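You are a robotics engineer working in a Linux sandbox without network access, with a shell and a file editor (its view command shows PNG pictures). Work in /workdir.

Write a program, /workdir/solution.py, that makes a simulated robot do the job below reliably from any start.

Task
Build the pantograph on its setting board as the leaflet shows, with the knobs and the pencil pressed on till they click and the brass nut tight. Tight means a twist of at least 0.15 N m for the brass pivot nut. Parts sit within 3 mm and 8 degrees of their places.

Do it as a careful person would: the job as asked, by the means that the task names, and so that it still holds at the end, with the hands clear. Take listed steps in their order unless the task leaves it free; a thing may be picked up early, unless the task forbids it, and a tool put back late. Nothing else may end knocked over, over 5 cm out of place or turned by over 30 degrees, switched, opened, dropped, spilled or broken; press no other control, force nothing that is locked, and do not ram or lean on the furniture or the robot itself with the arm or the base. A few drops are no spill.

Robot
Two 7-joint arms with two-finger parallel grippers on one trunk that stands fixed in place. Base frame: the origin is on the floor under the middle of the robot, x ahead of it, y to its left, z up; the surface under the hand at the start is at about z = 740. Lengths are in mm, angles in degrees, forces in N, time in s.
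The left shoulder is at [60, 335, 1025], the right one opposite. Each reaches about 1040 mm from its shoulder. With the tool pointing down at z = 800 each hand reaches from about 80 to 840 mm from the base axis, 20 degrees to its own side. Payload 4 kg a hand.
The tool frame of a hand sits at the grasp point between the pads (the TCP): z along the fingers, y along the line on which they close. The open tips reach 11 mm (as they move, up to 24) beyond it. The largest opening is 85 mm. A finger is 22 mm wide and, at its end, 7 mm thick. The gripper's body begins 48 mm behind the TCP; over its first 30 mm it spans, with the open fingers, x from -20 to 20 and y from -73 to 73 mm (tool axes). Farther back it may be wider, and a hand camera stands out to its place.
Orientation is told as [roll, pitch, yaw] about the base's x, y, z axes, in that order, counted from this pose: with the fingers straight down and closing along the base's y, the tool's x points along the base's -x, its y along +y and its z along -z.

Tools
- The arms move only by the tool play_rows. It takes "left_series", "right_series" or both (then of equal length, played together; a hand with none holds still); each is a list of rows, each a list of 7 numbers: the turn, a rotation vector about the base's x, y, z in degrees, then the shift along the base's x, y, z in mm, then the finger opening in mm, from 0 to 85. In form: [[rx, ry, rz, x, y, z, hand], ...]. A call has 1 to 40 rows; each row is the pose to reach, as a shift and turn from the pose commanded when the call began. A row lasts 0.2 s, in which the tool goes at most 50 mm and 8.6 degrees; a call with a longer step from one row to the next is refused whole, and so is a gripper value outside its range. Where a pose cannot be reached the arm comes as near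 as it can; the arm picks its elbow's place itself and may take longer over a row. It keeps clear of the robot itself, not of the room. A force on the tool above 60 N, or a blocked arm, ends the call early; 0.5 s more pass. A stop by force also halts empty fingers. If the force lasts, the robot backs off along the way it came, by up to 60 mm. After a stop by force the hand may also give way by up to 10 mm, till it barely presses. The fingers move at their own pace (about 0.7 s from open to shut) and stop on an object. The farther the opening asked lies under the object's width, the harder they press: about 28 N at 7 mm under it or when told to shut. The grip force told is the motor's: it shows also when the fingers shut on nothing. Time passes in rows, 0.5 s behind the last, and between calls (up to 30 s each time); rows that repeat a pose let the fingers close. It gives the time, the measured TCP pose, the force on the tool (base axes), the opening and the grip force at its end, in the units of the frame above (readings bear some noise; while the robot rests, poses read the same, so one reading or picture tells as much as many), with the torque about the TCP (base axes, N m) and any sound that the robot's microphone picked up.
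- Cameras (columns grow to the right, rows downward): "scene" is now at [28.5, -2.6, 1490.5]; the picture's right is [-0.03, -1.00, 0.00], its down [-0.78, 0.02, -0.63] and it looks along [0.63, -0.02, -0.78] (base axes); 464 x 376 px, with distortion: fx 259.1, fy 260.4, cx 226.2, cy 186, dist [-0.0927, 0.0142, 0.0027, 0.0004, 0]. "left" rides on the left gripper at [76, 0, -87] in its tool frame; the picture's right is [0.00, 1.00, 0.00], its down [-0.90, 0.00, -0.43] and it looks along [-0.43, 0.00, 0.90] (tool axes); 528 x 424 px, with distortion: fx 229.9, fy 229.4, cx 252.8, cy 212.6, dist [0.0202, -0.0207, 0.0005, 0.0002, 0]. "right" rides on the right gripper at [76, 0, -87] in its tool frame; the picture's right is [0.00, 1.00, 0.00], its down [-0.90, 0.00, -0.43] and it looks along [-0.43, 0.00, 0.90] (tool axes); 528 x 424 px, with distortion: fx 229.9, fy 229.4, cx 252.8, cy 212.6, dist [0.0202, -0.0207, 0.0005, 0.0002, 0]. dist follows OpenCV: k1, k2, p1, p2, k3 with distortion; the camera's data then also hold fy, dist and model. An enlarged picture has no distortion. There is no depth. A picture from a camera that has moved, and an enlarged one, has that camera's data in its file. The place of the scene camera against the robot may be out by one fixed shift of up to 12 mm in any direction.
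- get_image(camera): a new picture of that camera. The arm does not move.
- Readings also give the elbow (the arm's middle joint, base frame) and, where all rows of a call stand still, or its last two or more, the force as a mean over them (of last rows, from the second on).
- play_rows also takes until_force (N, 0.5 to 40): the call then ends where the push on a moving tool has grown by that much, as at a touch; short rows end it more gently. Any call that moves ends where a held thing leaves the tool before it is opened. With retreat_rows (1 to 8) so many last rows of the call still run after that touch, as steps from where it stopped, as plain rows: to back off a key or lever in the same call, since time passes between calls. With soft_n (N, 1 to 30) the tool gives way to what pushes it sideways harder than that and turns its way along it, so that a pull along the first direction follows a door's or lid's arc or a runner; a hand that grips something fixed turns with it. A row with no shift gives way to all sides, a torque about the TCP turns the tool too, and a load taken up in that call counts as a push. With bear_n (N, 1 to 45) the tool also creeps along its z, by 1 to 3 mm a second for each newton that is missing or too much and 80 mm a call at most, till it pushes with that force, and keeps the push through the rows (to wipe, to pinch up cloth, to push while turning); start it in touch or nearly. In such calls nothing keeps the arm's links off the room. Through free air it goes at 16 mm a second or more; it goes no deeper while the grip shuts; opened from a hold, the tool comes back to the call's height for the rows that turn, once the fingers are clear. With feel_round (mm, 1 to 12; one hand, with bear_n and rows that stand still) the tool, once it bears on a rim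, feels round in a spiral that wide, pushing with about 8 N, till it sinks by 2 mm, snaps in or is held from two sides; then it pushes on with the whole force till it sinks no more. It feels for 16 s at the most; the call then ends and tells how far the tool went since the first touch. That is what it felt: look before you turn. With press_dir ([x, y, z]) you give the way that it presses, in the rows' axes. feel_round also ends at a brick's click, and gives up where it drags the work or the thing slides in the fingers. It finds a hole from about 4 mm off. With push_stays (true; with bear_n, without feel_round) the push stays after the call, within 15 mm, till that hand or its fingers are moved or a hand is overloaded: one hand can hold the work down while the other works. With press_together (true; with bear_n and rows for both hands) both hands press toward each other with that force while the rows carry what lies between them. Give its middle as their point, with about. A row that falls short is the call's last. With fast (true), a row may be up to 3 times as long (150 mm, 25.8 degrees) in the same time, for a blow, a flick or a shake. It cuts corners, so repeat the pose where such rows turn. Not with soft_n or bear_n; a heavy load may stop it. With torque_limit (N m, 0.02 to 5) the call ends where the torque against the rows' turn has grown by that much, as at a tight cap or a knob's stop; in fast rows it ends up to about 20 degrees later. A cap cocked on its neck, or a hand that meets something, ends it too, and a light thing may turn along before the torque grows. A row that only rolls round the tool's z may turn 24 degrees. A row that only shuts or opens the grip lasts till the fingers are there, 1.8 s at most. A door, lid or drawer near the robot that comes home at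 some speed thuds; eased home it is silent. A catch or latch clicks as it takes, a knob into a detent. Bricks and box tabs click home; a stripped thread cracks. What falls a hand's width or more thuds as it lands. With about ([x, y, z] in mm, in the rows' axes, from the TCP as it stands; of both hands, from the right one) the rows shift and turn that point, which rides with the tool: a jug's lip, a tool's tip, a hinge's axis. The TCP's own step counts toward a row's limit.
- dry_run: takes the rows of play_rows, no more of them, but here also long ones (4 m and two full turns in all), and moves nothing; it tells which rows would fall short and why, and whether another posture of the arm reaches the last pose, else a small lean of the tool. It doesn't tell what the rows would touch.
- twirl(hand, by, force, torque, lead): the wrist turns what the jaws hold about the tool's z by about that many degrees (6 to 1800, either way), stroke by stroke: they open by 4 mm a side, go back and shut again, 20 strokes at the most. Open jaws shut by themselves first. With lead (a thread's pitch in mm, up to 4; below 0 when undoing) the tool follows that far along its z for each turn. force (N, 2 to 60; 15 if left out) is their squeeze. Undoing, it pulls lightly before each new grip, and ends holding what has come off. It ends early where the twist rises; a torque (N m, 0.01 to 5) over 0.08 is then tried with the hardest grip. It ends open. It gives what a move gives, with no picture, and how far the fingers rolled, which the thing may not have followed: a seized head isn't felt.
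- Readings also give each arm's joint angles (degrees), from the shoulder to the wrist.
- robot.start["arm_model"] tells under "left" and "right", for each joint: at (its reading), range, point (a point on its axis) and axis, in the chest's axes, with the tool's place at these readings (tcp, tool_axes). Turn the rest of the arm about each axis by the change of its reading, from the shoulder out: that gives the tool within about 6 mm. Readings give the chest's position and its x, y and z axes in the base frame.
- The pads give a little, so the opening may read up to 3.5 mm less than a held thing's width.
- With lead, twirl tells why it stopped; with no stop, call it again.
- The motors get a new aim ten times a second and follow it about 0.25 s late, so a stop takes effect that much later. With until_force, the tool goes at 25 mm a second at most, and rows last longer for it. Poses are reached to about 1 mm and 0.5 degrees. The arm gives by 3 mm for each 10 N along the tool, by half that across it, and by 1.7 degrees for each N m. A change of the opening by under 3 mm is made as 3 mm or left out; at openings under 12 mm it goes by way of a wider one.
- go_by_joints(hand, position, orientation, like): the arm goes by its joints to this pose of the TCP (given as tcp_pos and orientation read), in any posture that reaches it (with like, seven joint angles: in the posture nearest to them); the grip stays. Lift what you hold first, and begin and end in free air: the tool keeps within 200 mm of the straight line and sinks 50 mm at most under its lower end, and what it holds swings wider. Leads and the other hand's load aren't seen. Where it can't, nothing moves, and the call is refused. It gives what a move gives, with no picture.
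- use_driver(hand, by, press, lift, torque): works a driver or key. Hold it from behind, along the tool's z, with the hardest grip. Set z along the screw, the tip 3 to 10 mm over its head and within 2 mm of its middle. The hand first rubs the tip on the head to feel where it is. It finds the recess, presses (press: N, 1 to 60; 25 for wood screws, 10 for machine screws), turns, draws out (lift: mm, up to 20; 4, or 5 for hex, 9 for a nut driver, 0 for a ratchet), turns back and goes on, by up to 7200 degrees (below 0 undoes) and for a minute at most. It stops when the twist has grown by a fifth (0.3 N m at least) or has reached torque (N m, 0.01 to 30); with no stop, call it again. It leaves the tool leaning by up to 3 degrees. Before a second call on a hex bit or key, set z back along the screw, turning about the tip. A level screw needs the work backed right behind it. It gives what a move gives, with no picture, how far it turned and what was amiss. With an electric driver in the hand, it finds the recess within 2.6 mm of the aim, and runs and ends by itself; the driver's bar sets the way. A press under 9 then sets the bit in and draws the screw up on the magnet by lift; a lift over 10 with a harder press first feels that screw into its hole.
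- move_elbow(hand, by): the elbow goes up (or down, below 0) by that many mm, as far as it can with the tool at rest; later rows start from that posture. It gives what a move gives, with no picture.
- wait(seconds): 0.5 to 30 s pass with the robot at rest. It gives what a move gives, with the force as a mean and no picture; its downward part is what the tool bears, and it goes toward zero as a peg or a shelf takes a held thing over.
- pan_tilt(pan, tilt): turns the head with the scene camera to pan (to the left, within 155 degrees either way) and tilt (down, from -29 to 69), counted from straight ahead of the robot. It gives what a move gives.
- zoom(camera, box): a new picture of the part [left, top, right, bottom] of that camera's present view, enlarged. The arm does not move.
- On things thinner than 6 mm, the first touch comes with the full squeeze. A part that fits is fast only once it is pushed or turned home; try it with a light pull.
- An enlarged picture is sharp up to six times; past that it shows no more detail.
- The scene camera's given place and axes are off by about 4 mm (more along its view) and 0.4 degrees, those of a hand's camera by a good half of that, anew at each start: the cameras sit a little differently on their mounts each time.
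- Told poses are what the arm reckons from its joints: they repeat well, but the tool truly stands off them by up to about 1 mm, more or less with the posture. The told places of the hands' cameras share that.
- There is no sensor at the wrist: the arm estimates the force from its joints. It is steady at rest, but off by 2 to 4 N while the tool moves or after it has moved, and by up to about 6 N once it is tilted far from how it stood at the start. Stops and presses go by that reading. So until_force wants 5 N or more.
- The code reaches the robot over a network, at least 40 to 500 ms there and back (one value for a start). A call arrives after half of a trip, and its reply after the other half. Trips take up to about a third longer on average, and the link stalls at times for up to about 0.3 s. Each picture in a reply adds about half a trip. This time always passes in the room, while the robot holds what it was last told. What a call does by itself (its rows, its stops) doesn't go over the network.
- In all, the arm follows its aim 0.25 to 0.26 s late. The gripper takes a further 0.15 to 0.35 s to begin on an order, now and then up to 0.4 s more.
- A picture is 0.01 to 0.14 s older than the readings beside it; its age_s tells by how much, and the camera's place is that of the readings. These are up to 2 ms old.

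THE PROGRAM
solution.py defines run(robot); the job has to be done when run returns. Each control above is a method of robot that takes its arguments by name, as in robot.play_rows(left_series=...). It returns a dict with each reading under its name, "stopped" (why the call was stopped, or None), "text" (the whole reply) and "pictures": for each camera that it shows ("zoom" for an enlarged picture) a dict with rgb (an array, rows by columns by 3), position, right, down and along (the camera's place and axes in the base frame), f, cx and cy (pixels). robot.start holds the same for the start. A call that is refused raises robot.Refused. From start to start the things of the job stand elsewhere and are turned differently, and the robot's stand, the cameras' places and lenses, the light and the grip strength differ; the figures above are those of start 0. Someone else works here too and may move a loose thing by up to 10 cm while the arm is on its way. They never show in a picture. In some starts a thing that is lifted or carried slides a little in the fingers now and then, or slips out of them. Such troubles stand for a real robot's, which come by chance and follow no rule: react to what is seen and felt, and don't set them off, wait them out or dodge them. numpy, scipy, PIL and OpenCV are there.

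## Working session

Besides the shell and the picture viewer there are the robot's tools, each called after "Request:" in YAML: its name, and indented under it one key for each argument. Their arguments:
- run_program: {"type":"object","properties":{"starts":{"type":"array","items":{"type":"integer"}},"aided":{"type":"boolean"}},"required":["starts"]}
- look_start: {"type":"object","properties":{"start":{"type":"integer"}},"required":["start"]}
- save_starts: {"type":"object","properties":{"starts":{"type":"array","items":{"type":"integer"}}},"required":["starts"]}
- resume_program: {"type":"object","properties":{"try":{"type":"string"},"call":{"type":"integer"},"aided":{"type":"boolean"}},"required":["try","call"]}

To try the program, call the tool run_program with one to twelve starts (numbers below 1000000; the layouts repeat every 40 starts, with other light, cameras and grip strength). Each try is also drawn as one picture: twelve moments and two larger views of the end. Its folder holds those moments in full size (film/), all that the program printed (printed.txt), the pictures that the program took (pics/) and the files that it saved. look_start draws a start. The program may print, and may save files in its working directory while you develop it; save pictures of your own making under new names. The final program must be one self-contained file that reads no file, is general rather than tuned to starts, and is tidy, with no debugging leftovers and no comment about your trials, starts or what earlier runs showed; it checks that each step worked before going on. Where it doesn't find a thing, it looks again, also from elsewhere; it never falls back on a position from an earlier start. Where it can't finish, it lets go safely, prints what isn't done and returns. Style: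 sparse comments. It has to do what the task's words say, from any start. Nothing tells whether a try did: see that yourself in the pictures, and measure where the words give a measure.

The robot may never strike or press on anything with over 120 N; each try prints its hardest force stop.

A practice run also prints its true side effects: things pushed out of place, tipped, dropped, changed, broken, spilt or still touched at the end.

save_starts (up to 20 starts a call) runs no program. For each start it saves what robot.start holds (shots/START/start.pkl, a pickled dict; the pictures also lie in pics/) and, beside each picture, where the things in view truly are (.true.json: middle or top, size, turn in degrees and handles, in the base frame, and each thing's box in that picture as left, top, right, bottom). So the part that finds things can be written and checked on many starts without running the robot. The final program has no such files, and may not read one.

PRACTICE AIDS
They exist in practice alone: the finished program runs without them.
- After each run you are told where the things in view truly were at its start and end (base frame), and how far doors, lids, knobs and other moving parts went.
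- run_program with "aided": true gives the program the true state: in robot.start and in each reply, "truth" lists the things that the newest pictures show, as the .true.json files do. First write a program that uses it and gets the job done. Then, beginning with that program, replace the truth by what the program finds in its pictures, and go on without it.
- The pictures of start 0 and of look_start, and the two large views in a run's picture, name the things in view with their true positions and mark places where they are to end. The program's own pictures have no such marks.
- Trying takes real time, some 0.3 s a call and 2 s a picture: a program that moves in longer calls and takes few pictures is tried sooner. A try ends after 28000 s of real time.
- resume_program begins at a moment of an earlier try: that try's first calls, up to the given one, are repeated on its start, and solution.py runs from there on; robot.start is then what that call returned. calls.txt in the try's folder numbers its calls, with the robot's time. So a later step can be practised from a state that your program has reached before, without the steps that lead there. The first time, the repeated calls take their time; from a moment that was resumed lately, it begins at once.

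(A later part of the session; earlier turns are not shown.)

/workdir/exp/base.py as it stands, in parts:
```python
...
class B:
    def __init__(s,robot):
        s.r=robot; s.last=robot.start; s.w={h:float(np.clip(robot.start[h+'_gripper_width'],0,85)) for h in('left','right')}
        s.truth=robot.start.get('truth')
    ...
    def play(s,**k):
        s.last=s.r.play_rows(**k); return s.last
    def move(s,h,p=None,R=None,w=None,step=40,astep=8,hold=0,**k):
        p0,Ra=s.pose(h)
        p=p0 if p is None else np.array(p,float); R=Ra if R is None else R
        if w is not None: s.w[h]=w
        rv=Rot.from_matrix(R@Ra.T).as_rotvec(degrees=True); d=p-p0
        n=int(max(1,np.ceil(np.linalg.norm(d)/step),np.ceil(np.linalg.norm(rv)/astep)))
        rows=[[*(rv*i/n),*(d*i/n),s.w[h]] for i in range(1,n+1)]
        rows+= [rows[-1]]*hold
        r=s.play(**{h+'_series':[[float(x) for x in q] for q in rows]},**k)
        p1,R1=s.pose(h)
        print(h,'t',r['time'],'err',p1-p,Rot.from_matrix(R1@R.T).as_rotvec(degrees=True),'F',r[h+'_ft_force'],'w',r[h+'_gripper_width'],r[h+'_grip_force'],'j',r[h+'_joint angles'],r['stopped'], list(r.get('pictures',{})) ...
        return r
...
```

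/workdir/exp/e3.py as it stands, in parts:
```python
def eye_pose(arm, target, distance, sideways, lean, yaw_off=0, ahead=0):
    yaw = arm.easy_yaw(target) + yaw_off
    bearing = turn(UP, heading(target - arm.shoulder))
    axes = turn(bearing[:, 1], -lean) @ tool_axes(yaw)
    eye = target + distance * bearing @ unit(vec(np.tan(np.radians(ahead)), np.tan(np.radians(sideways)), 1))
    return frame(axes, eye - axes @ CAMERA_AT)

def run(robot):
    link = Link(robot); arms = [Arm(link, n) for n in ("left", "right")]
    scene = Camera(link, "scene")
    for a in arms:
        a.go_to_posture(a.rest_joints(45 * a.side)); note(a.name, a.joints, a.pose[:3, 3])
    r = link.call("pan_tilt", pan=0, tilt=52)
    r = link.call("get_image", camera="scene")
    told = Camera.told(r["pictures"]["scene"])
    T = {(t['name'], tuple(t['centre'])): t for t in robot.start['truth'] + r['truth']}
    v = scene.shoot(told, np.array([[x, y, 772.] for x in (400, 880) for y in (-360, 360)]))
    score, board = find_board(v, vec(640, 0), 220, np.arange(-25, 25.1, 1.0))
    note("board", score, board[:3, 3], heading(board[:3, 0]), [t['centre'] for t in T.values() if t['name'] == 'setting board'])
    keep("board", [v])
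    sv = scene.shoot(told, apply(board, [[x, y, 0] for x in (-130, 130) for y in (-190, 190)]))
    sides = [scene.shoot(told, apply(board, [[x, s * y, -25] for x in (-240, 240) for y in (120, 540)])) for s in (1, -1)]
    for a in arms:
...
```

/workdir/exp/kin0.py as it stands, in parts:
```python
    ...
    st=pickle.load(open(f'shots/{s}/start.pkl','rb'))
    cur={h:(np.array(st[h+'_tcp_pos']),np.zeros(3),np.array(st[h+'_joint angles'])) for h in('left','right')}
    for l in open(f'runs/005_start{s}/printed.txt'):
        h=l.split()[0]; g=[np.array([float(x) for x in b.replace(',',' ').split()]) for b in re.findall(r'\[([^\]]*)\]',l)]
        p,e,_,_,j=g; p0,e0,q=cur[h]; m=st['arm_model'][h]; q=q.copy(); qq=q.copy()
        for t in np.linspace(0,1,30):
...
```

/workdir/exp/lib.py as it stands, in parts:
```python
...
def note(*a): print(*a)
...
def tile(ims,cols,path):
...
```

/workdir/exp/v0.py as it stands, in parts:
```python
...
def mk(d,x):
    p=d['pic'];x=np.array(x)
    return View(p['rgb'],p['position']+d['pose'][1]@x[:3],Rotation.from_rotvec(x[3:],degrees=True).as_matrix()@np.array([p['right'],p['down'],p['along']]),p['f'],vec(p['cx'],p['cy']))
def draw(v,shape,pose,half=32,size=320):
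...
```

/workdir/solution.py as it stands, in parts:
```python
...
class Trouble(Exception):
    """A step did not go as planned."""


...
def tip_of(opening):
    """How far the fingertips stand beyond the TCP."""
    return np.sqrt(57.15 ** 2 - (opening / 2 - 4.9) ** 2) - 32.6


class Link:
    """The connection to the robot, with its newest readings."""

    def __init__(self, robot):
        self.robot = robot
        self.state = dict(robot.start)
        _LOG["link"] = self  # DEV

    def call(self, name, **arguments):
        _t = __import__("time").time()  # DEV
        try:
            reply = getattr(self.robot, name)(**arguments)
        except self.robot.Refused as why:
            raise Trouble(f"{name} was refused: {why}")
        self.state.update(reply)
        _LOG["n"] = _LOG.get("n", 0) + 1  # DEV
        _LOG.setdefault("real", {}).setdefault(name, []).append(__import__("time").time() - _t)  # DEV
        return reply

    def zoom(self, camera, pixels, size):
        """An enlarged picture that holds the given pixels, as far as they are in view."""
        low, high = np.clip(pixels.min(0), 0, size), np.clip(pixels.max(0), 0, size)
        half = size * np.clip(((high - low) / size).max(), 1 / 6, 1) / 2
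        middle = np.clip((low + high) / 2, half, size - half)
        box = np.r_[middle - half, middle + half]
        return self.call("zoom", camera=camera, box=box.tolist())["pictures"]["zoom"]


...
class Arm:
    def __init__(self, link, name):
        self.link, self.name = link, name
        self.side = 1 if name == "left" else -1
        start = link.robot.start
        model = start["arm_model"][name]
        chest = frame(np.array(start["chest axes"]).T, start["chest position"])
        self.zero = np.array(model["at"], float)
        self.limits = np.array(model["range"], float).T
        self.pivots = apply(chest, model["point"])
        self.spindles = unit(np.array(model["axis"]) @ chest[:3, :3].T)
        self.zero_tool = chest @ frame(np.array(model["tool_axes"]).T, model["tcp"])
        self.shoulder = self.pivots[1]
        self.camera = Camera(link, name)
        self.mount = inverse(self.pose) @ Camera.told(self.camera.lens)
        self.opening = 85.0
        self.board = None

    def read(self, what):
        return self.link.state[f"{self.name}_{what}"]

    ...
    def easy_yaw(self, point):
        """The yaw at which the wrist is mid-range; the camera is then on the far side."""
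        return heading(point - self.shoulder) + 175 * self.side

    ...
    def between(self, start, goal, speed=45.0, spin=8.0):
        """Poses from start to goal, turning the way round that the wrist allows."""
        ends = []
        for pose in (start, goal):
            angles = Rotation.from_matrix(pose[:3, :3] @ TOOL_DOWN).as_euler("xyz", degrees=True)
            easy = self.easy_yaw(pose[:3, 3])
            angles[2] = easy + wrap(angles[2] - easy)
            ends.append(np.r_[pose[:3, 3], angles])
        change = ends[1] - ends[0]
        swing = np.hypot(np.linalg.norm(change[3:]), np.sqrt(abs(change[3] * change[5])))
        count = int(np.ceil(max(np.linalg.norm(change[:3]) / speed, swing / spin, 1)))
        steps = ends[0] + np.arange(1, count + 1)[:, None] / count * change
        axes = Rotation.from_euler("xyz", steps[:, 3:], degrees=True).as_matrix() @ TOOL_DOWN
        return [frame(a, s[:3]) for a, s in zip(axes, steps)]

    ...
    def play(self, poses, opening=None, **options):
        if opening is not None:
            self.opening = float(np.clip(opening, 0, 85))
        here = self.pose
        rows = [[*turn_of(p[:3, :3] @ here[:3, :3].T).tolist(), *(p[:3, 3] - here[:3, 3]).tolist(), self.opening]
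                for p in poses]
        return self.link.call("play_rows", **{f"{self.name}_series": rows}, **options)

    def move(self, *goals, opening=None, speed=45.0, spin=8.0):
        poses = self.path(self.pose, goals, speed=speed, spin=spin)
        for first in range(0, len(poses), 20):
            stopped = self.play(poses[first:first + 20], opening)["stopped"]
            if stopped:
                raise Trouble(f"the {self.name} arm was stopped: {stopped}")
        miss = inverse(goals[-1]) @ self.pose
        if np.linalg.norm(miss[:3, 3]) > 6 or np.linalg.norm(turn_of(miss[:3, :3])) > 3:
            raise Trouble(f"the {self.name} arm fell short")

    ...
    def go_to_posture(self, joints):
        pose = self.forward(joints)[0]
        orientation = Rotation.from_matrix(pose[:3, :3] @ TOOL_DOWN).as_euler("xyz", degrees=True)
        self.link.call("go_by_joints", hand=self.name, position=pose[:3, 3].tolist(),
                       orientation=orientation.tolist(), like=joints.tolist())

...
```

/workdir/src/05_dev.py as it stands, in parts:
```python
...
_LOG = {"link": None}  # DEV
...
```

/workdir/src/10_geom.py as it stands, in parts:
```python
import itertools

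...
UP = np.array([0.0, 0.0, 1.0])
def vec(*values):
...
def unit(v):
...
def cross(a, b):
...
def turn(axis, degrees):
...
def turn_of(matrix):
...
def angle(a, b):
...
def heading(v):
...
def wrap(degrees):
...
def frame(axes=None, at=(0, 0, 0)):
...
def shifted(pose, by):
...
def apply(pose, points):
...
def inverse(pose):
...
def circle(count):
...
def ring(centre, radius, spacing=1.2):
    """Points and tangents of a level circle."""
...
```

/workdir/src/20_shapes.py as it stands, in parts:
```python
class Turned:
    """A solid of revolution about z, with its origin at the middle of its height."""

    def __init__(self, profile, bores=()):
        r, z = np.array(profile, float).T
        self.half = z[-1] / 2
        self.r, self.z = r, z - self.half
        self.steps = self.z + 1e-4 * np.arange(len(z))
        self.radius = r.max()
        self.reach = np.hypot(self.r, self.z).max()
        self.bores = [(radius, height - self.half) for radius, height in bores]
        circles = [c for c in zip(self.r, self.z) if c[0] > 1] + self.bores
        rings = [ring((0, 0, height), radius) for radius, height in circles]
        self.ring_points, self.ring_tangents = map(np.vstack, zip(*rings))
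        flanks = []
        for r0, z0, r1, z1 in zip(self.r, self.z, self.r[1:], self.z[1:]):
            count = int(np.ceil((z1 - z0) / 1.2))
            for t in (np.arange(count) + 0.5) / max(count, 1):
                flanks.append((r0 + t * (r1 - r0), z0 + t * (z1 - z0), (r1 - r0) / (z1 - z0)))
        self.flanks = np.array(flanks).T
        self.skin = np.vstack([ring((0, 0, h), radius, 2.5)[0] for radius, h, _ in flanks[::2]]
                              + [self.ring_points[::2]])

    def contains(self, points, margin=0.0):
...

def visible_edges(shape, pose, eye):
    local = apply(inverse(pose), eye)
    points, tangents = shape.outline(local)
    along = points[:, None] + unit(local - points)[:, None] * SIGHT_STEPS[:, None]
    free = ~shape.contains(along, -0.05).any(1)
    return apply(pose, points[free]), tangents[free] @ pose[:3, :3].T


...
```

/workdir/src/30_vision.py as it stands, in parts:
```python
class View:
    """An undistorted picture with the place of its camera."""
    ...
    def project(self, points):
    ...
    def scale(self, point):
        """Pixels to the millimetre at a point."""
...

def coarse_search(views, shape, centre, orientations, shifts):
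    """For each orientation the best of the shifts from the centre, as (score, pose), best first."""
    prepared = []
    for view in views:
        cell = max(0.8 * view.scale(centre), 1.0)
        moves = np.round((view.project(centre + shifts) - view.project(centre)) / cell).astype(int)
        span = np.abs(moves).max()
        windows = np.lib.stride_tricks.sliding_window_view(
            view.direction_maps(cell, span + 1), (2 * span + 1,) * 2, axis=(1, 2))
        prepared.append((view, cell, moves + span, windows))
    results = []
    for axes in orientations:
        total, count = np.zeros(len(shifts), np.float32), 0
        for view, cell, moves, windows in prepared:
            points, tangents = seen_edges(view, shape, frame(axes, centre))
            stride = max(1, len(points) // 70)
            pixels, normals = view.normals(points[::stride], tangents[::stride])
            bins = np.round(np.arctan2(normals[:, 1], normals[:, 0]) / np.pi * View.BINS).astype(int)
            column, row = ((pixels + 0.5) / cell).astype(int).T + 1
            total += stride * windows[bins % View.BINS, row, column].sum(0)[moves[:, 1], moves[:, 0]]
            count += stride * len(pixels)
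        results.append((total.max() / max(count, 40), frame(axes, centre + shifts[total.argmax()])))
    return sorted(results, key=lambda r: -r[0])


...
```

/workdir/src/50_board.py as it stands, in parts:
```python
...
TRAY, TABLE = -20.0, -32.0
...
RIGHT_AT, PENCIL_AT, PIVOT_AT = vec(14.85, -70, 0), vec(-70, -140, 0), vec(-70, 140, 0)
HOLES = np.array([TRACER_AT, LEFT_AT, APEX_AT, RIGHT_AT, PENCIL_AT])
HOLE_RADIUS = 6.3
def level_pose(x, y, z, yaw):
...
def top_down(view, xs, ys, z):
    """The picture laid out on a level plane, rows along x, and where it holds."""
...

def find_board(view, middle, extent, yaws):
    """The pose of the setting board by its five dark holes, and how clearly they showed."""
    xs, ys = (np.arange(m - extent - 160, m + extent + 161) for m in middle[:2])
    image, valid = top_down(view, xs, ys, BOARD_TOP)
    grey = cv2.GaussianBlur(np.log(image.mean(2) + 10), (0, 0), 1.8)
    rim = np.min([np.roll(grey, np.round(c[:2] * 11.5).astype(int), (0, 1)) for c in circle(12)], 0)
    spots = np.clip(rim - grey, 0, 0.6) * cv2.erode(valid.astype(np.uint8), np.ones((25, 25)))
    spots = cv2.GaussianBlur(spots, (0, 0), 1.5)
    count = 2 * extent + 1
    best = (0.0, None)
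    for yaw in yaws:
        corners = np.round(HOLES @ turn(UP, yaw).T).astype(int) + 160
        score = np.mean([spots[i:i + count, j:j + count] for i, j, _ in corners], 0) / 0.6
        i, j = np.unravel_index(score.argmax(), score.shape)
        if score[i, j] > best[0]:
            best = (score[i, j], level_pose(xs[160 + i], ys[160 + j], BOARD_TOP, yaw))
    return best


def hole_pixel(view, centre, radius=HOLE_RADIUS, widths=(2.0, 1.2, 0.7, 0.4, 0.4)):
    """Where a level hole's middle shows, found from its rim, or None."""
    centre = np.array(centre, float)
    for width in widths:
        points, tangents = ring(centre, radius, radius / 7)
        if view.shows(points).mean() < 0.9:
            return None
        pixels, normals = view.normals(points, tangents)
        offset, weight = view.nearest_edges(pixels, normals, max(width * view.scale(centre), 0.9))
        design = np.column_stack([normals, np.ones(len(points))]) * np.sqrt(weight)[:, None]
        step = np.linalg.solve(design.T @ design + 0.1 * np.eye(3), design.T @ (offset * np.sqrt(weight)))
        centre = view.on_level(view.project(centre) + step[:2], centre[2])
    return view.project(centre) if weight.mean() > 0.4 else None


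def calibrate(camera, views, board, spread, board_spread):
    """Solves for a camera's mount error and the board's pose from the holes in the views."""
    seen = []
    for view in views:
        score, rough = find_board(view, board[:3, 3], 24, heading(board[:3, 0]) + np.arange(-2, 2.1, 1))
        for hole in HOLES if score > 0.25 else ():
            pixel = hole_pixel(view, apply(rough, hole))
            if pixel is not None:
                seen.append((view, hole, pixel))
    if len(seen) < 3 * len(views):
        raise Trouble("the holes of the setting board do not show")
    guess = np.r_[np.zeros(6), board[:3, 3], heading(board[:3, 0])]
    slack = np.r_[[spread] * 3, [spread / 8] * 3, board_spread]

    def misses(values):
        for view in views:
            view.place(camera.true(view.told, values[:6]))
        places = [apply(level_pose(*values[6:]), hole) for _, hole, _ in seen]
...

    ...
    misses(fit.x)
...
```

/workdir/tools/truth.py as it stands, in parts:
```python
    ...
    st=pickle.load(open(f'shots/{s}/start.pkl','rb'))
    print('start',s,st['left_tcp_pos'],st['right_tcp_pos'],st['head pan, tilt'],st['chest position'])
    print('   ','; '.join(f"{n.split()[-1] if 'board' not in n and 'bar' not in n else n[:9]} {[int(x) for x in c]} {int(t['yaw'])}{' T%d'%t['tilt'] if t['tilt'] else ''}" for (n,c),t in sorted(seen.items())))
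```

View /workdir/view/a.png

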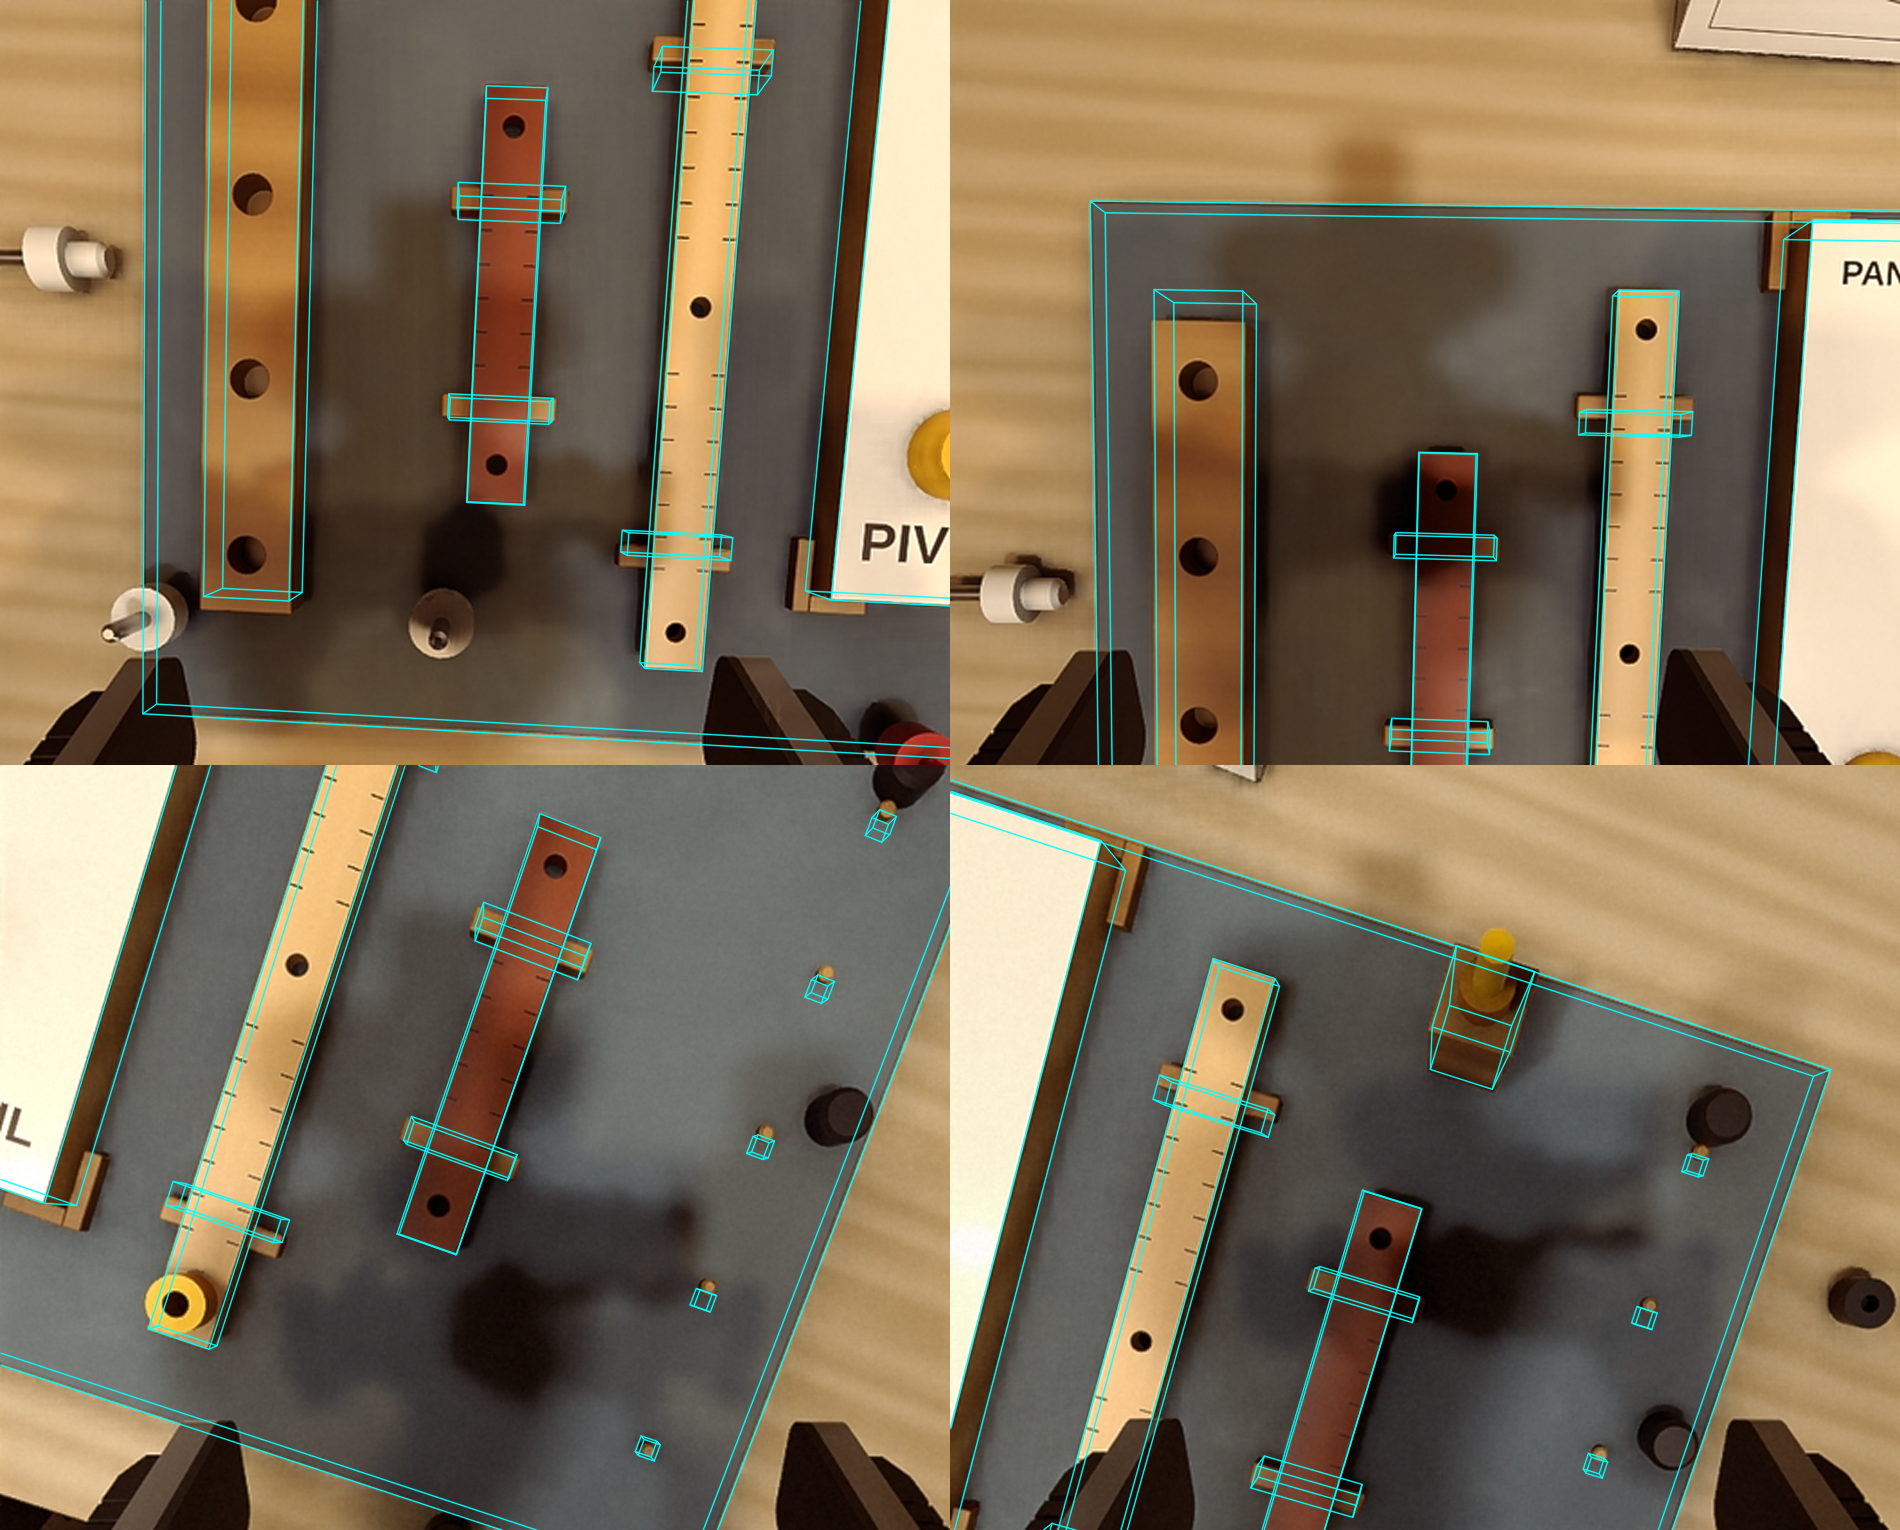

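```bash
cd /workdir; python3 - <<'EOF'
s=open('/workdir/src/20_shapes.py').read()
a=s.index('def visible_edges')
s=s[:a].replace('def __init__(self, profile, bores=()):','def __init__(self, profile, bores=(), grips=()):').replace('''        self.bores = [(radius, height - self.half) for radius, height in bores]
''','''        self.bores = [(radius, height - self.half) for radius, height in bores]
        self.grips = [(low - self.half, high - self.half, radius) for low, high, radius in grips]
''').replace('''        self.skin = np.vstack([ring((0, 0, h), radius, 2.5)[0] for radius, h, _ in flanks[::2]]
                              + [self.ring_points[::2]])
''','''        self.skin = np.vstack([ring((0, 0, h), radius, 2.0)[0] for radius, h, _ in flanks] + [self.ring_points])
''')+'''class Bar:
    """A flat bar along x, with its origin in the middle; the pencil's socket stands on its -x end."""

    def __init__(self, length, holes, socket=False):
        self.extent = vec(length / 2, 10, 4)
        self.half, self.reach, self.socket = 4.0, length / 2 + 1, socket
        self.holes = np.array([(x, 0, -4) for x in holes], float)
        edges = [ring((x, 0, z), 3.5, 0.7) for x in holes for z in (-4, 4)]
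        for z, side in itertools.product((-4, 4), (-1, 1)):
            for first, along, count in ((vec(0, 10 * side, z), 0, length // 4), (vec(side * length / 2, 0, z), 1, 14)):
                way = np.eye(3)[along]
                points = first + np.linspace(-0.95, 0.95, count)[:, None] * way * self.extent
                edges.append((points, np.tile(way, (count, 1))))
        self.skin = box_points(-self.extent, self.extent, 2.0)
        if socket:
            edges += [ring(SOCKET_AT + z * UP, radius) for radius, z in ((3.9, 0), (9, 0), (9, -12))]
            self.skin = np.vstack([self.skin, ring(SOCKET_AT, 9)[0], ring(SOCKET_AT, 6)[0]])
        self.points, self.tangents = map(np.vstack, zip(*edges))

    def contains(self, points, margin=0.0):
        inside = (np.abs(points) < self.extent + margin).all(-1)
        if self.socket:
            off = points - SOCKET_AT
            inside |= (np.hypot(off[..., 0], off[..., 1]) < 9 + margin) & (np.abs(off[..., 2] + 6) < 6 + margin)
        return inside

    def outline(self, eye):
        return self.points, self.tangents


def box_points(low, high, spacing):
    """Points on the faces of a box."""
    ranges = [np.linspace(a, b, int(np.ceil((b - a) / spacing)) + 1) for a, b in zip(low, high)]
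    points = np.stack(np.meshgrid(*ranges), -1).reshape(-1, 3)
    return points[((points == low) | (points == high)).any(1)]


def visible_edges(shape, pose, eye):
    local = apply(inverse(pose), eye)
    points, tangents = shape.outline(local)
    along = points[:, None] + unit(local - points)[:, None] * SIGHT_STEPS[:, None]
    free = ~shape.contains(along, -0.05).any(1)
    return apply(pose, points[free]), tangents[free] @ pose[:3, :3].T


SIGHT_STEPS = np.geomspace(0.4, 45, 14)
SOCKET_AT = vec(-110, 0, 16)
STEM = [(6, 13), (11, 13), (11, 25), (3, 25), (3, 46.7), (1.6, 48.2)]
STEM_GRIPS = [(13, 25, 11), (28, 46.5, 3)]
GLIDE = Turned([(4, 0), (6, 2)] + STEM, grips=STEM_GRIPS)
TRACER = Turned([(0.5, 0), (6, 7)] + STEM, grips=STEM_GRIPS)
KNOB = Turned([(8.95, 0), (8.95, 12), (7, 14)], bores=[(3.15, 0)], grips=[(0, 12, 9)])
NUT = Turned([(7, 0), (7, 4), (13.8, 4), (13.8, 14)], bores=[(3.25, 0), (3.25, 14)], grips=[(4, 14, 14)])
PENCIL = Turned([(0.5, 0), (3.5, 10), (3.5, 53), (7, 53), (7, 66.5), (3.5, 66.5), (3.5, 93)], grips=[(53, 66.5, 7)])
POST = Turned([(15, 0), (11, 12), (3, 12), (3, 26.5), (1.8, 28)])
LONG_BAR = Bar(246, (-110, 0, 110))
PENCIL_BAR = Bar(246, (0, 110), socket=True)
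SHORT_BAR = Bar(136, (-55, 55))
'''
open('/workdir/src/20_shapes.py','w').write(s)
EOF
cat > src/40_arm.py <<'EOF'


class Trouble(Exception):
    """A step did not go as planned."""


TOOL_DOWN = np.diag([-1.0, 1.0, -1.0])
CAMERA_AT = vec(76, 0, -87)
WRIST_AT = vec(0, 0, -310)


def tool_axes(yaw, pitch=0.0, roll=0.0):
    return Rotation.from_euler("xyz", [roll, pitch, yaw], degrees=True).as_matrix() @ TOOL_DOWN


def tool_angles(pose):
    return Rotation.from_matrix(pose[:3, :3] @ TOOL_DOWN).as_euler("xyz", degrees=True)


def tip_of(opening):
    """How far the fingertips stand beyond the TCP."""
    return np.sqrt(57.15 ** 2 - (opening / 2 - 4.9) ** 2) - 32.6


def finger_boxes(opening):
    """Low and high corners of the boxes that make up the fingers, in the tool frame."""
    gap, tip = opening / 2, tip_of(opening)
    finger = [((-11, gap, tip - 38), (11, gap + 7.5, tip)),
              ((-8, gap, tip - 44), (8, gap + 12, tip - 10)),
              ((-8, gap, tip - 44), (8, gap + 17, tip - 22)),
              ((-15, gap, tip - 66), (15, gap + 30, tip - 38))]
    return np.array(finger + [((a[0], -b[1], a[2]), (b[0], -a[1], b[2])) for a, b in finger], float)


HAND_BOXES = np.array([((-20, -73, -110), (20, 73, -48)),
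                       ((-42, -42, -340), (42, 42, -78)),
                       ((56, -20, -122), (100, 20, -74)),
                       ((0, -48, -185), (82, 48, -135))], float)


def behind(boxes, points, eye):
    """Which points the boxes hide from the eye."""
    sight = (points - eye)[..., None, None, :]
    reach = (boxes - eye) / np.where(np.abs(sight) < 1e-9, 1e-9, sight)
    enter, leave = reach.min(-2).max(-1), reach.max(-2).min(-1)
    return ((enter < leave) & (enter < 1) & (leave > 0)).any(-1)


def around(centre, radius):
    return centre + radius * np.vstack([np.eye(3), -np.eye(3)])


class Link:
    """The connection to the robot, with its newest readings."""

    def __init__(self, robot):
        self.robot = robot
        self.state = dict(robot.start)
        _LOG["link"] = self  # DEV

    def call(self, name, **arguments):
        _t = __import__("time").time()  # DEV
        try:
            reply = getattr(self.robot, name)(**arguments)
        except self.robot.Refused as why:
            raise Trouble(f"{name} was refused: {why}")
        self.state.update(reply)
        _LOG["n"] = _LOG.get("n", 0) + 1  # DEV
        _LOG.setdefault("real", {}).setdefault(name, []).append(__import__("time").time() - _t)  # DEV
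        _extra = {k: v for k, v in reply.items() if k not in _LOG.setdefault("keys", set(self.robot.start)) and "joints allow" not in k}  # DEV
        if _extra or reply.get("stopped"): note("  >", name, reply.get("stopped"), _extra)  # DEV
        return reply


class Camera:
    """One of the robot's cameras, with the correction of its mount and the place of the base in the world."""

    def __init__(self, link, name):
        self.link, self.name = link, name
        self.lens = link.robot.start["pictures"][name]
        self.size = vec(*self.lens["rgb"].shape[1::-1])
        self.error, self.base = np.zeros(6), np.eye(4)

    @staticmethod
    def told(picture):
        return frame(np.array([picture["right"], picture["down"], picture["along"]]).T, picture["position"])

    def correction(self):
        return frame(cv2.Rodrigues(np.radians(self.error[3:]))[0], self.error[:3])

    def place(self, view):
        view.place(self.base @ view.told @ self.correction())

    def shoot(self, pose, points, hidden=None):
        """An enlarged picture of the points, as far as they are in view from this pose of the camera."""
        q = apply(inverse(pose), points)
        flat = np.clip(q[:, :2] / np.maximum(q[:, 2:], 1), -1.3, 1.3)
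        r2 = (flat ** 2).sum(1, keepdims=True)
        k1, k2 = self.lens.get("dist", (0, 0))[:2]
        pixels = vec(self.lens["cx"], self.lens["cy"]) + self.lens["f"] * flat * (1 + k1 * r2 + k2 * r2 ** 2)
        low, high = np.clip(pixels.min(0), 0, self.size), np.clip(pixels.max(0), 0, self.size)
        half = self.size * np.clip(((high - low) / self.size).max(), 1 / 6, 1) / 2
        middle = np.clip((low + high) / 2, half, self.size - half)
        box = np.r_[middle - half, middle + half].round(2).tolist()
        picture = self.link.call("zoom", camera=self.name, box=box)["pictures"]["zoom"]
        view = View(picture["rgb"], picture["f"], vec(picture["cx"], picture["cy"]), hidden)
        view.told = self.told(picture)
        self.place(view)
        return view


class Arm:
    """One arm. All poses are in the world frame, which is the setting board's once that is found."""

    def __init__(self, link, name):
        self.link, self.name = link, name
        self.side = 1 if name == "left" else -1
        start = link.robot.start
        model = start["arm_model"][name]
        chest = frame(np.array(start["chest axes"]).T, start["chest position"])
        self.zero = np.array(model["at"], float)
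        self.limits = np.array(model["range"], float).T
        self.pivots = apply(chest, model["point"])
        self.spindles = unit(np.array(model["axis"]) @ chest[:3, :3].T)
        self.zero_tool = chest @ frame(np.array(model["tool_axes"]).T, model["tcp"])
        self.camera = Camera(link, name)
        self.mount = inverse(self.pose) @ Camera.told(self.camera.lens)
        self.opening = float(np.clip(self.width, 0, 85))

    def read(self, what):
        return self.link.state[f"{self.name}_{what}"]

    @property
    def base(self):
        return self.camera.base

    @property
    def pose(self):
        roll, pitch, yaw = self.read("orientation")
        return self.base @ frame(tool_axes(yaw, pitch, roll), self.read("tcp_pos"))

    @property
    def joints(self):
        return np.array(self.read("joint angles"), float)

    @property
    def width(self):
        return float(self.read("gripper_width"))

    @property
    def force(self):
        return self.base[:3, :3] @ np.array(self.read("ft_force"), float)

    @property
    def shoulder(self):
        return apply(self.base, self.pivots[1])

    def easy_yaw(self, point):
        """The yaw at which the wrist is mid-range; the camera is then on the far side."""
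        return heading(point - self.shoulder) + 172 * self.side

    def strain(self, pose):
        """A rough price for holding the tool so; infinite out of reach."""
        wrist = apply(pose, WRIST_AT) - self.shoulder
        stretch = np.linalg.norm(wrist)
        if not 275 < stretch < 722:
            return np.inf
        outward = wrist / stretch
        sag = np.arccos(np.clip((stretch ** 2 + 314 ** 2 - 421 ** 2) / (2 * 314 * stretch), -1, 1))
        forearm = outward * np.cos(sag) - unit(UP - outward[2] * outward) * np.sin(sag)
        bend = angle(forearm, pose[:3, 2])
        twist = abs(wrap(heading(-pose[:3, 0]) - self.easy_yaw(pose[:3, 3])))
        return (max(stretch - 660, 0) / 20 + max(30 - bend, 0) / 8 + max(bend - 95, 0) / 5
                + (twist / 90) ** 2 + max(twist - 135, 0) / 5)

    def forward(self, joints):
        """The tool's pose in the base frame and the Jacobian at these joint angles."""
        axes, shift, pivots, spindles = np.eye(3), np.zeros(3), np.empty((7, 3)), np.empty((7, 3))
        for i, change in enumerate(np.radians(joints - self.zero)):
            pivots[i], spindles[i] = axes @ self.pivots[i] + shift, axes @ self.spindles[i]
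            step = cv2.Rodrigues(spindles[i] * change)[0]
            axes, shift = step @ axes, step @ (shift - pivots[i]) + pivots[i]
        pose = frame(axes, shift) @ self.zero_tool
        return pose, np.vstack([cross(spindles, pose[:3, 3] - pivots).T, 300 * spindles.T])

    def between(self, start, goal, speed=45.0, spin=8.0):
        """Poses from start to goal, turning the way round that the wrist allows."""
        ends = []
        for pose in (start, goal):
            angles, easy = tool_angles(pose), self.easy_yaw(pose[:3, 3])
            ends.append(np.r_[pose[:3, 3], angles[:2], easy + wrap(angles[2] - easy)])
        change = ends[1] - ends[0]
        swing = np.hypot(np.linalg.norm(change[3:]), np.sqrt(abs(change[3] * change[5])))
        count = int(np.ceil(max(np.linalg.norm(change[:3]) / speed, swing / spin, 1)))
        steps = ends[0] + np.arange(1, count + 1)[:, None] / count * change
        axes = Rotation.from_euler("xyz", steps[:, 3:], degrees=True).as_matrix() @ TOOL_DOWN
        return [frame(a, s[:3]) for a, s in zip(axes, steps)]

    def predict(self, goals, joints=None):
        """The joint angles after following the goals by least joint motion, or None if that fails."""
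        joints = self.joints if joints is None else joints
        low = np.minimum(self.limits[0] + vec(5, 5, 5, 14, 5, 5, 5), joints - 1)
        high = np.maximum(self.limits[1] - 5, joints + 1)
        pose, jacobian = self.forward(joints)
        to_base = inverse(self.base)
        for goal in goals:
            for aim in self.between(self.base @ pose, goal):
                aim = to_base @ aim
                for _ in range(6):
                    spin = cv2.Rodrigues(aim[:3, :3] @ pose[:3, :3].T)[0][:, 0]
                    miss = np.concatenate([aim[:3, 3] - pose[:3, 3], 300 * spin])
                    if np.linalg.norm(miss) < 2:
                        break
                    step = jacobian.T @ np.linalg.solve(jacobian @ jacobian.T + 100 * np.eye(6), miss)
                    joints = joints + np.degrees(step)
                    pose, jacobian = self.forward(joints)
                else:
                    return None
                if (joints < low).any() or (joints > high).any():
                    return None
        return joints

    def play(self, poses, opening=None, **options):
        if opening is not None:
            self.opening = float(np.clip(opening, 0, 85))
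        here, axes = self.pose, self.base[:3, :3]
        rows = [[*(turn_of(p[:3, :3] @ here[:3, :3].T) @ axes).tolist(),
                 *((p[:3, 3] - here[:3, 3]) @ axes).tolist(), self.opening] for p in poses]
        return self.link.call("play_rows", **{f"{self.name}_series": rows}, **options)

    def move(self, *goals, opening=None, speed=45.0, spin=8.0):
        """Moves through the goals with a short halt at each."""
        poses = []
        for start, goal in zip((self.pose,) + goals, goals):
            upright = np.linalg.norm((goal - start)[:2, 3]) < 10
            poses += self.between(start, goal, min(speed, 28) if upright else speed, spin) + [goal]
        while poses:
            far = [np.linalg.norm(turn_of(p[:3, :3] @ self.pose[:3, :3].T)) > 160 for p in poses[:40]]
            count = max(far.index(True), 1) if any(far) else 40
            stopped = self.play(poses[:count], opening)["stopped"]
            if stopped:
                raise Trouble(f"the {self.name} arm was stopped: {stopped}")
            poses = poses[count:]
        miss = inverse(goals[-1]) @ self.pose
        if np.linalg.norm(miss[:3, 3]) > 6 or np.linalg.norm(turn_of(miss[:3, :3])) > 3:
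            raise Trouble(f"the {self.name} arm fell short")

    def settle(self, goal, within=0.35):
        for _ in range(3):
            miss = inverse(goal) @ self.pose
            if np.linalg.norm(miss[:3, 3]) + np.linalg.norm(turn_of(miss[:3, :3])) < within:
                break
            self.move(goal)
        note("  settle", (inverse(goal) @ self.pose)[:3, 3], turn_of((inverse(goal) @ self.pose)[:3, :3]), _)  # DEV

    def feel(self, goal, force, speed=5.0, **options):
        """Moves slowly toward the goal until something pushes back with that force."""
        speed = max(speed, np.linalg.norm((goal - self.pose)[:3, 3]) / 39)
        return self.play(self.between(self.pose, goal, speed), until_force=force, **options)

    def fingers(self, opening):
        return self.play([self.pose], opening)

    def rest_joints(self, outward):
        """An elbow-up posture with the hand high and pointing down, swung outward by that angle."""
        return vec(-outward - 12, 18, -12, 92, 4, 70, 0)

    def take_posture(self, joints):
        pose = self.forward(joints)[0]
        self.link.call("go_by_joints", hand=self.name, position=pose[:3, 3].tolist(),
                       orientation=tool_angles(pose).tolist(), like=joints.tolist())

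    def shoot(self, points):
        mount, to_tool = self.mount @ self.camera.correction(), inverse(self.pose)
        boxes = np.vstack([finger_boxes(max(self.width, 0.0)), HAND_BOXES[:1]]) + np.array([[-0.6], [0.6]])
        view = self.camera.shoot(self.pose @ mount, points, lambda p: behind(boxes, apply(to_tool, p), mount[:3, 3]))
        view.tool, view.opening = self.pose, self.width  # DEV
        return view
EOF
python3 - <<'EOF'
s=open('/workdir/src/50_board.py').read()
a=s.index('def find_board'); b=s.index('def hole_pixel'); c=s.index('def calibrate')
s=s[:a]+'''def find_board(view, middle, extent, yaws):
    """How clearly the setting board's five dark holes show, and its pose by them."""
    xs, ys = (np.arange(-extent - 160, extent + 161) + m for m in middle[:2])
    image, valid = top_down(view, xs, ys, middle[2])
    grey = cv2.GaussianBlur(np.log(image.mean(2) + 10), (0, 0), 1.8)
    rim = np.min([np.roll(grey, np.round(c[:2] * 11.5).astype(int), (0, 1)) for c in circle(12)], 0)
    spots = np.clip(rim - grey, 0, 0.6) * cv2.erode(valid.astype(np.uint8), np.ones((25, 25)))
    spots = cv2.GaussianBlur(spots, (0, 0), 1.5)
    count = 2 * extent + 1
    best = (0.0, None)
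    for yaw in yaws:
        corners = np.round(HOLES @ turn(UP, yaw).T).astype(int) + 160
        score = np.mean([spots[i:i + count, j:j + count] for i, j, _ in corners], 0) / 0.6
        i, j = np.unravel_index(score.argmax(), score.shape)
        if score[i, j] > best[0]:
            best = (score[i, j], level_pose(xs[160 + i], ys[160 + j], middle[2], yaw))
    return best


'''+s[b:c]+'''def calibrate(camera, views, spread, board_spread):
    """Corrects a camera's mount, and the place of the base in the board's frame, by the holes in the views."""
    seen = []
    for view in views:
        score, rough = find_board(view, np.zeros(3), 26, np.arange(-2, 2.1))
        for hole in HOLES if score > 0.3 else ():
            pixel = hole_pixel(view, apply(rough, hole))
            if pixel is not None:
                seen.append((view, hole, pixel))
    if len(seen) < 2.5 * len(views):
        raise Trouble("the holes of the setting board do not show")
    base = camera.base
    slack = np.r_[[spread] * 3, [spread / 8] * 3, board_spread]

    def misses(values):
        camera.error, camera.base = values[:6], level_pose(*values[6:]) @ base
        for view in views:
            camera.place(view)
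        off = [(view.project(hole) - pixel) / view.scale(hole) / 0.3 for view, hole, pixel in seen]
        return np.r_[np.ravel(off), values / slack]

    fit = least_squares(misses, np.zeros(10), loss="soft_l1")
    misses(fit.x)
    note("cal", camera.name, len(seen), fit.x, inverse(camera.base)[:3, 3], np.sqrt(np.mean(fit.fun[:-10] ** 2)) * 0.3)  # DEV
'''
open('/workdir/src/50_board.py','w').write(s)
EOF
cat > src/55_world.py <<'EOF'


def fixed_boxes():
    """The tray with its furniture, as (x0, x1, y0, y1, top)."""
    boxes = [(-180, 130, -420, 420, TRAY), (-120, 120, -175, 175, 0),
             (-135, 85, 360, 390, -2), (89, 111, -311, -289, 36)]
    for side in (-1, 1):
        boxes += [(x - 4, x + 4, side * y - 19, side * y + 19, -8)
                  for x, y in ((-110, 225), (60, 225), (-60, 290), (10, 290))]
        boxes += [(x - 14, x + 14, side * 170 - 14, side * 170 + 14, -10) for x in (-115, 115)]
    return np.array(boxes + [(x - 3, x + 3, -388, -382, -15) for x in np.linspace(-135, 95, 5)], float)


FIXED = fixed_boxes()
WELLS = [(x, 375, 6.5, -18) for x in (-115, -55, 5, 65)] + [(100, -300, 4, -19)]
WELLS += [(x, y, HOLE_RADIUS, -16) for x, y, _ in HOLES]
HOLDER_AT = vec(100, -300, 36)
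REST_AT = PENCIL_AT + 0.27 * (RIGHT_AT - PENCIL_AT)
SKIN_OF_HAND = np.vstack([box_points(low, high, 11) for low, high in HAND_BOXES])


class Part:
    """A part of the kit. While it is rough, only its whereabouts are known."""

    def __init__(self, name, shape, pose=None):
        self.name, self.shape, self.pose = name, shape, pose
        self.rough, self.mounted = True, False
        self.quality = 0.0

    @property
    def at(self):
        return self.pose[:3, 3]

    @property
    def tilt(self):
        return angle(self.pose[:3, 2], UP)


class Ground:
    """A map of heights over the table, with all parts on it but one."""

    CORNER, CELLS = vec(-420, -800), (900, 1600)

    def __init__(self, parts, without=None):
        self.heights = np.full(self.CELLS, TABLE, np.float32)
        for x0, x1, y0, y1, top in FIXED:
            (i0, j0), (i1, j1) = self.cells(np.array([[x0, y0], [x1, y1]])).T
            np.maximum(self.heights[i0:i1, j0:j1], top, out=self.heights[i0:i1, j0:j1])
        for x, y, radius, bottom in WELLS:
            cv2.circle(self.heights, self.cells(vec(x, y))[::-1].tolist(), int(radius), bottom, -1)
        # The leaflet leans back from somewhere behind the tray.
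        (i0, j0), (_, j1) = self.cells(np.array([[134, -260], [134, 260]])).T
        self.heights[i0:, j0:j1] = np.minimum(TABLE + 15 + 1.7 * np.arange(self.CELLS[0] - i0), 245)[:, None]
        self.add(apply(level_pose(*REST_AT, heading(RIGHT_AT - PENCIL_AT)), box_points((-9, -9, 0), (9, 9, 20), 2)))
        self.add(POST.skin + PIVOT_AT + POST.half * UP)
        for part in parts:
            if part is without or part.pose is None:
                continue
            if part.rough and isinstance(part.shape, Turned) and part.shape is not PENCIL:
                radius = part.shape.reach + 5
                self.add(np.vstack([ring(part.at + (part.shape.reach + 8) * UP, r)[0] for r in np.arange(1, radius)]))
            else:
                self.add(apply(part.pose, part.shape.skin))
        self.grown = {}

    def cells(self, points):
        index = np.round(points[..., :2] - self.CORNER).astype(int)
        return np.moveaxis(np.clip(index, 0, np.array(self.CELLS) - 1), -1, 0)

    def add(self, points):
        for step in ((0, 0, 0), (0.6, 0.6, 0), (-0.6, 0.6, 0), (0.6, -0.6, 0), (-0.6, -0.6, 0)):
            np.maximum.at(self.heights, tuple(self.cells(points + step)), points[:, 2].astype(np.float32))

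    def over(self, points, margin=0):
        """How high the points are over all that stands within the margin of them."""
        if margin not in self.grown:
            disc = cv2.getStructuringElement(cv2.MORPH_ELLIPSE if margin < 6 else cv2.MORPH_RECT, (2 * margin + 1,) * 2)
            self.grown[margin] = cv2.dilate(self.heights, disc)
        return points[..., 2] - self.grown[margin][tuple(self.cells(points))]

    def squeeze(self, tool, openings):
        """A price for how little room the gripper has at a pose; infinite where it would touch."""
        if self.over(apply(tool, SKIN_OF_HAND), 10).min() < 6:
            return np.inf
        fingers = apply(tool, np.vstack([skin_of_fingers(round(w)) for w in openings]))
        for margin, price in ((5, 0.0), (3, 1.0), (2, 3.0), (1, 7.0)):
            if self.over(fingers, margin).min() > 1.0:
                return price
        return np.inf

    def open_spots(self):
        """Level places on the tray and the board, as (point, distance to the nearest edge)."""
        level = cv2.morphologyEx(self.heights, cv2.MORPH_GRADIENT, np.ones((3, 3))) < 0.5
        room = cv2.distanceTransform(level.astype(np.uint8), cv2.DIST_L2, 3)
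        grid = np.stack(np.meshgrid(np.arange(-170, 121, 10.0), np.arange(-410, 411, 10.0)), -1).reshape(-1, 2)
        index = tuple(self.cells(grid))
        return [(vec(*xy, z), float(r)) for xy, z, r in zip(grid, self.heights[index], room[index])
                if r > 19 and (abs(z) < 0.1 or abs(z - TRAY) < 0.1)]


@functools.lru_cache(maxsize=None)
def skin_of_fingers(opening):
    boxes = finger_boxes(opening)
    points = np.vstack([box_points(low, high, 3 if high[2] > tip_of(opening) - 1 else 6) for low, high in boxes])
    return points[points[:, 2] > -50]


def route(arm, ground, start, goal, opening, load=None):
    """Waypoints up, across and down, as low as is safe. The load is given as points in the tool frame."""
    points = np.vstack([skin_of_fingers(round(opening))[::3], SKIN_OF_HAND[::2]] + ([] if load is None else [load]))
    for rise in (0, 15, 30, 45, 60, 80, 100, 130, 170, 220):
        height = max(start[2, 3], goal[2, 3]) + rise
        first, last = (shifted(pose, (height - pose[2, 3]) * UP) for pose in (start, goal))
        if rise == 0 and np.linalg.norm((goal - start)[:2, 3]) > 10 and all(
                ground.over(apply(p, points), 12).min() > 14 for p in [start] + arm.between(start, goal, 15, 5)):
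            return [goal]
        if all(ground.over(apply(p, points), 12).min() > 12 for p in [first] + arm.between(first, last, 15, 5)):
            return [p for p, end in ((first, start), (last, goal)) if p[2, 3] > end[2, 3] + 1] + [goal]
    raise Trouble("there is no free way")
EOF
sed -i 's/^import itertools/import functools\nimport itertools/' src/10_geom.py
```

```text
(no output)
```

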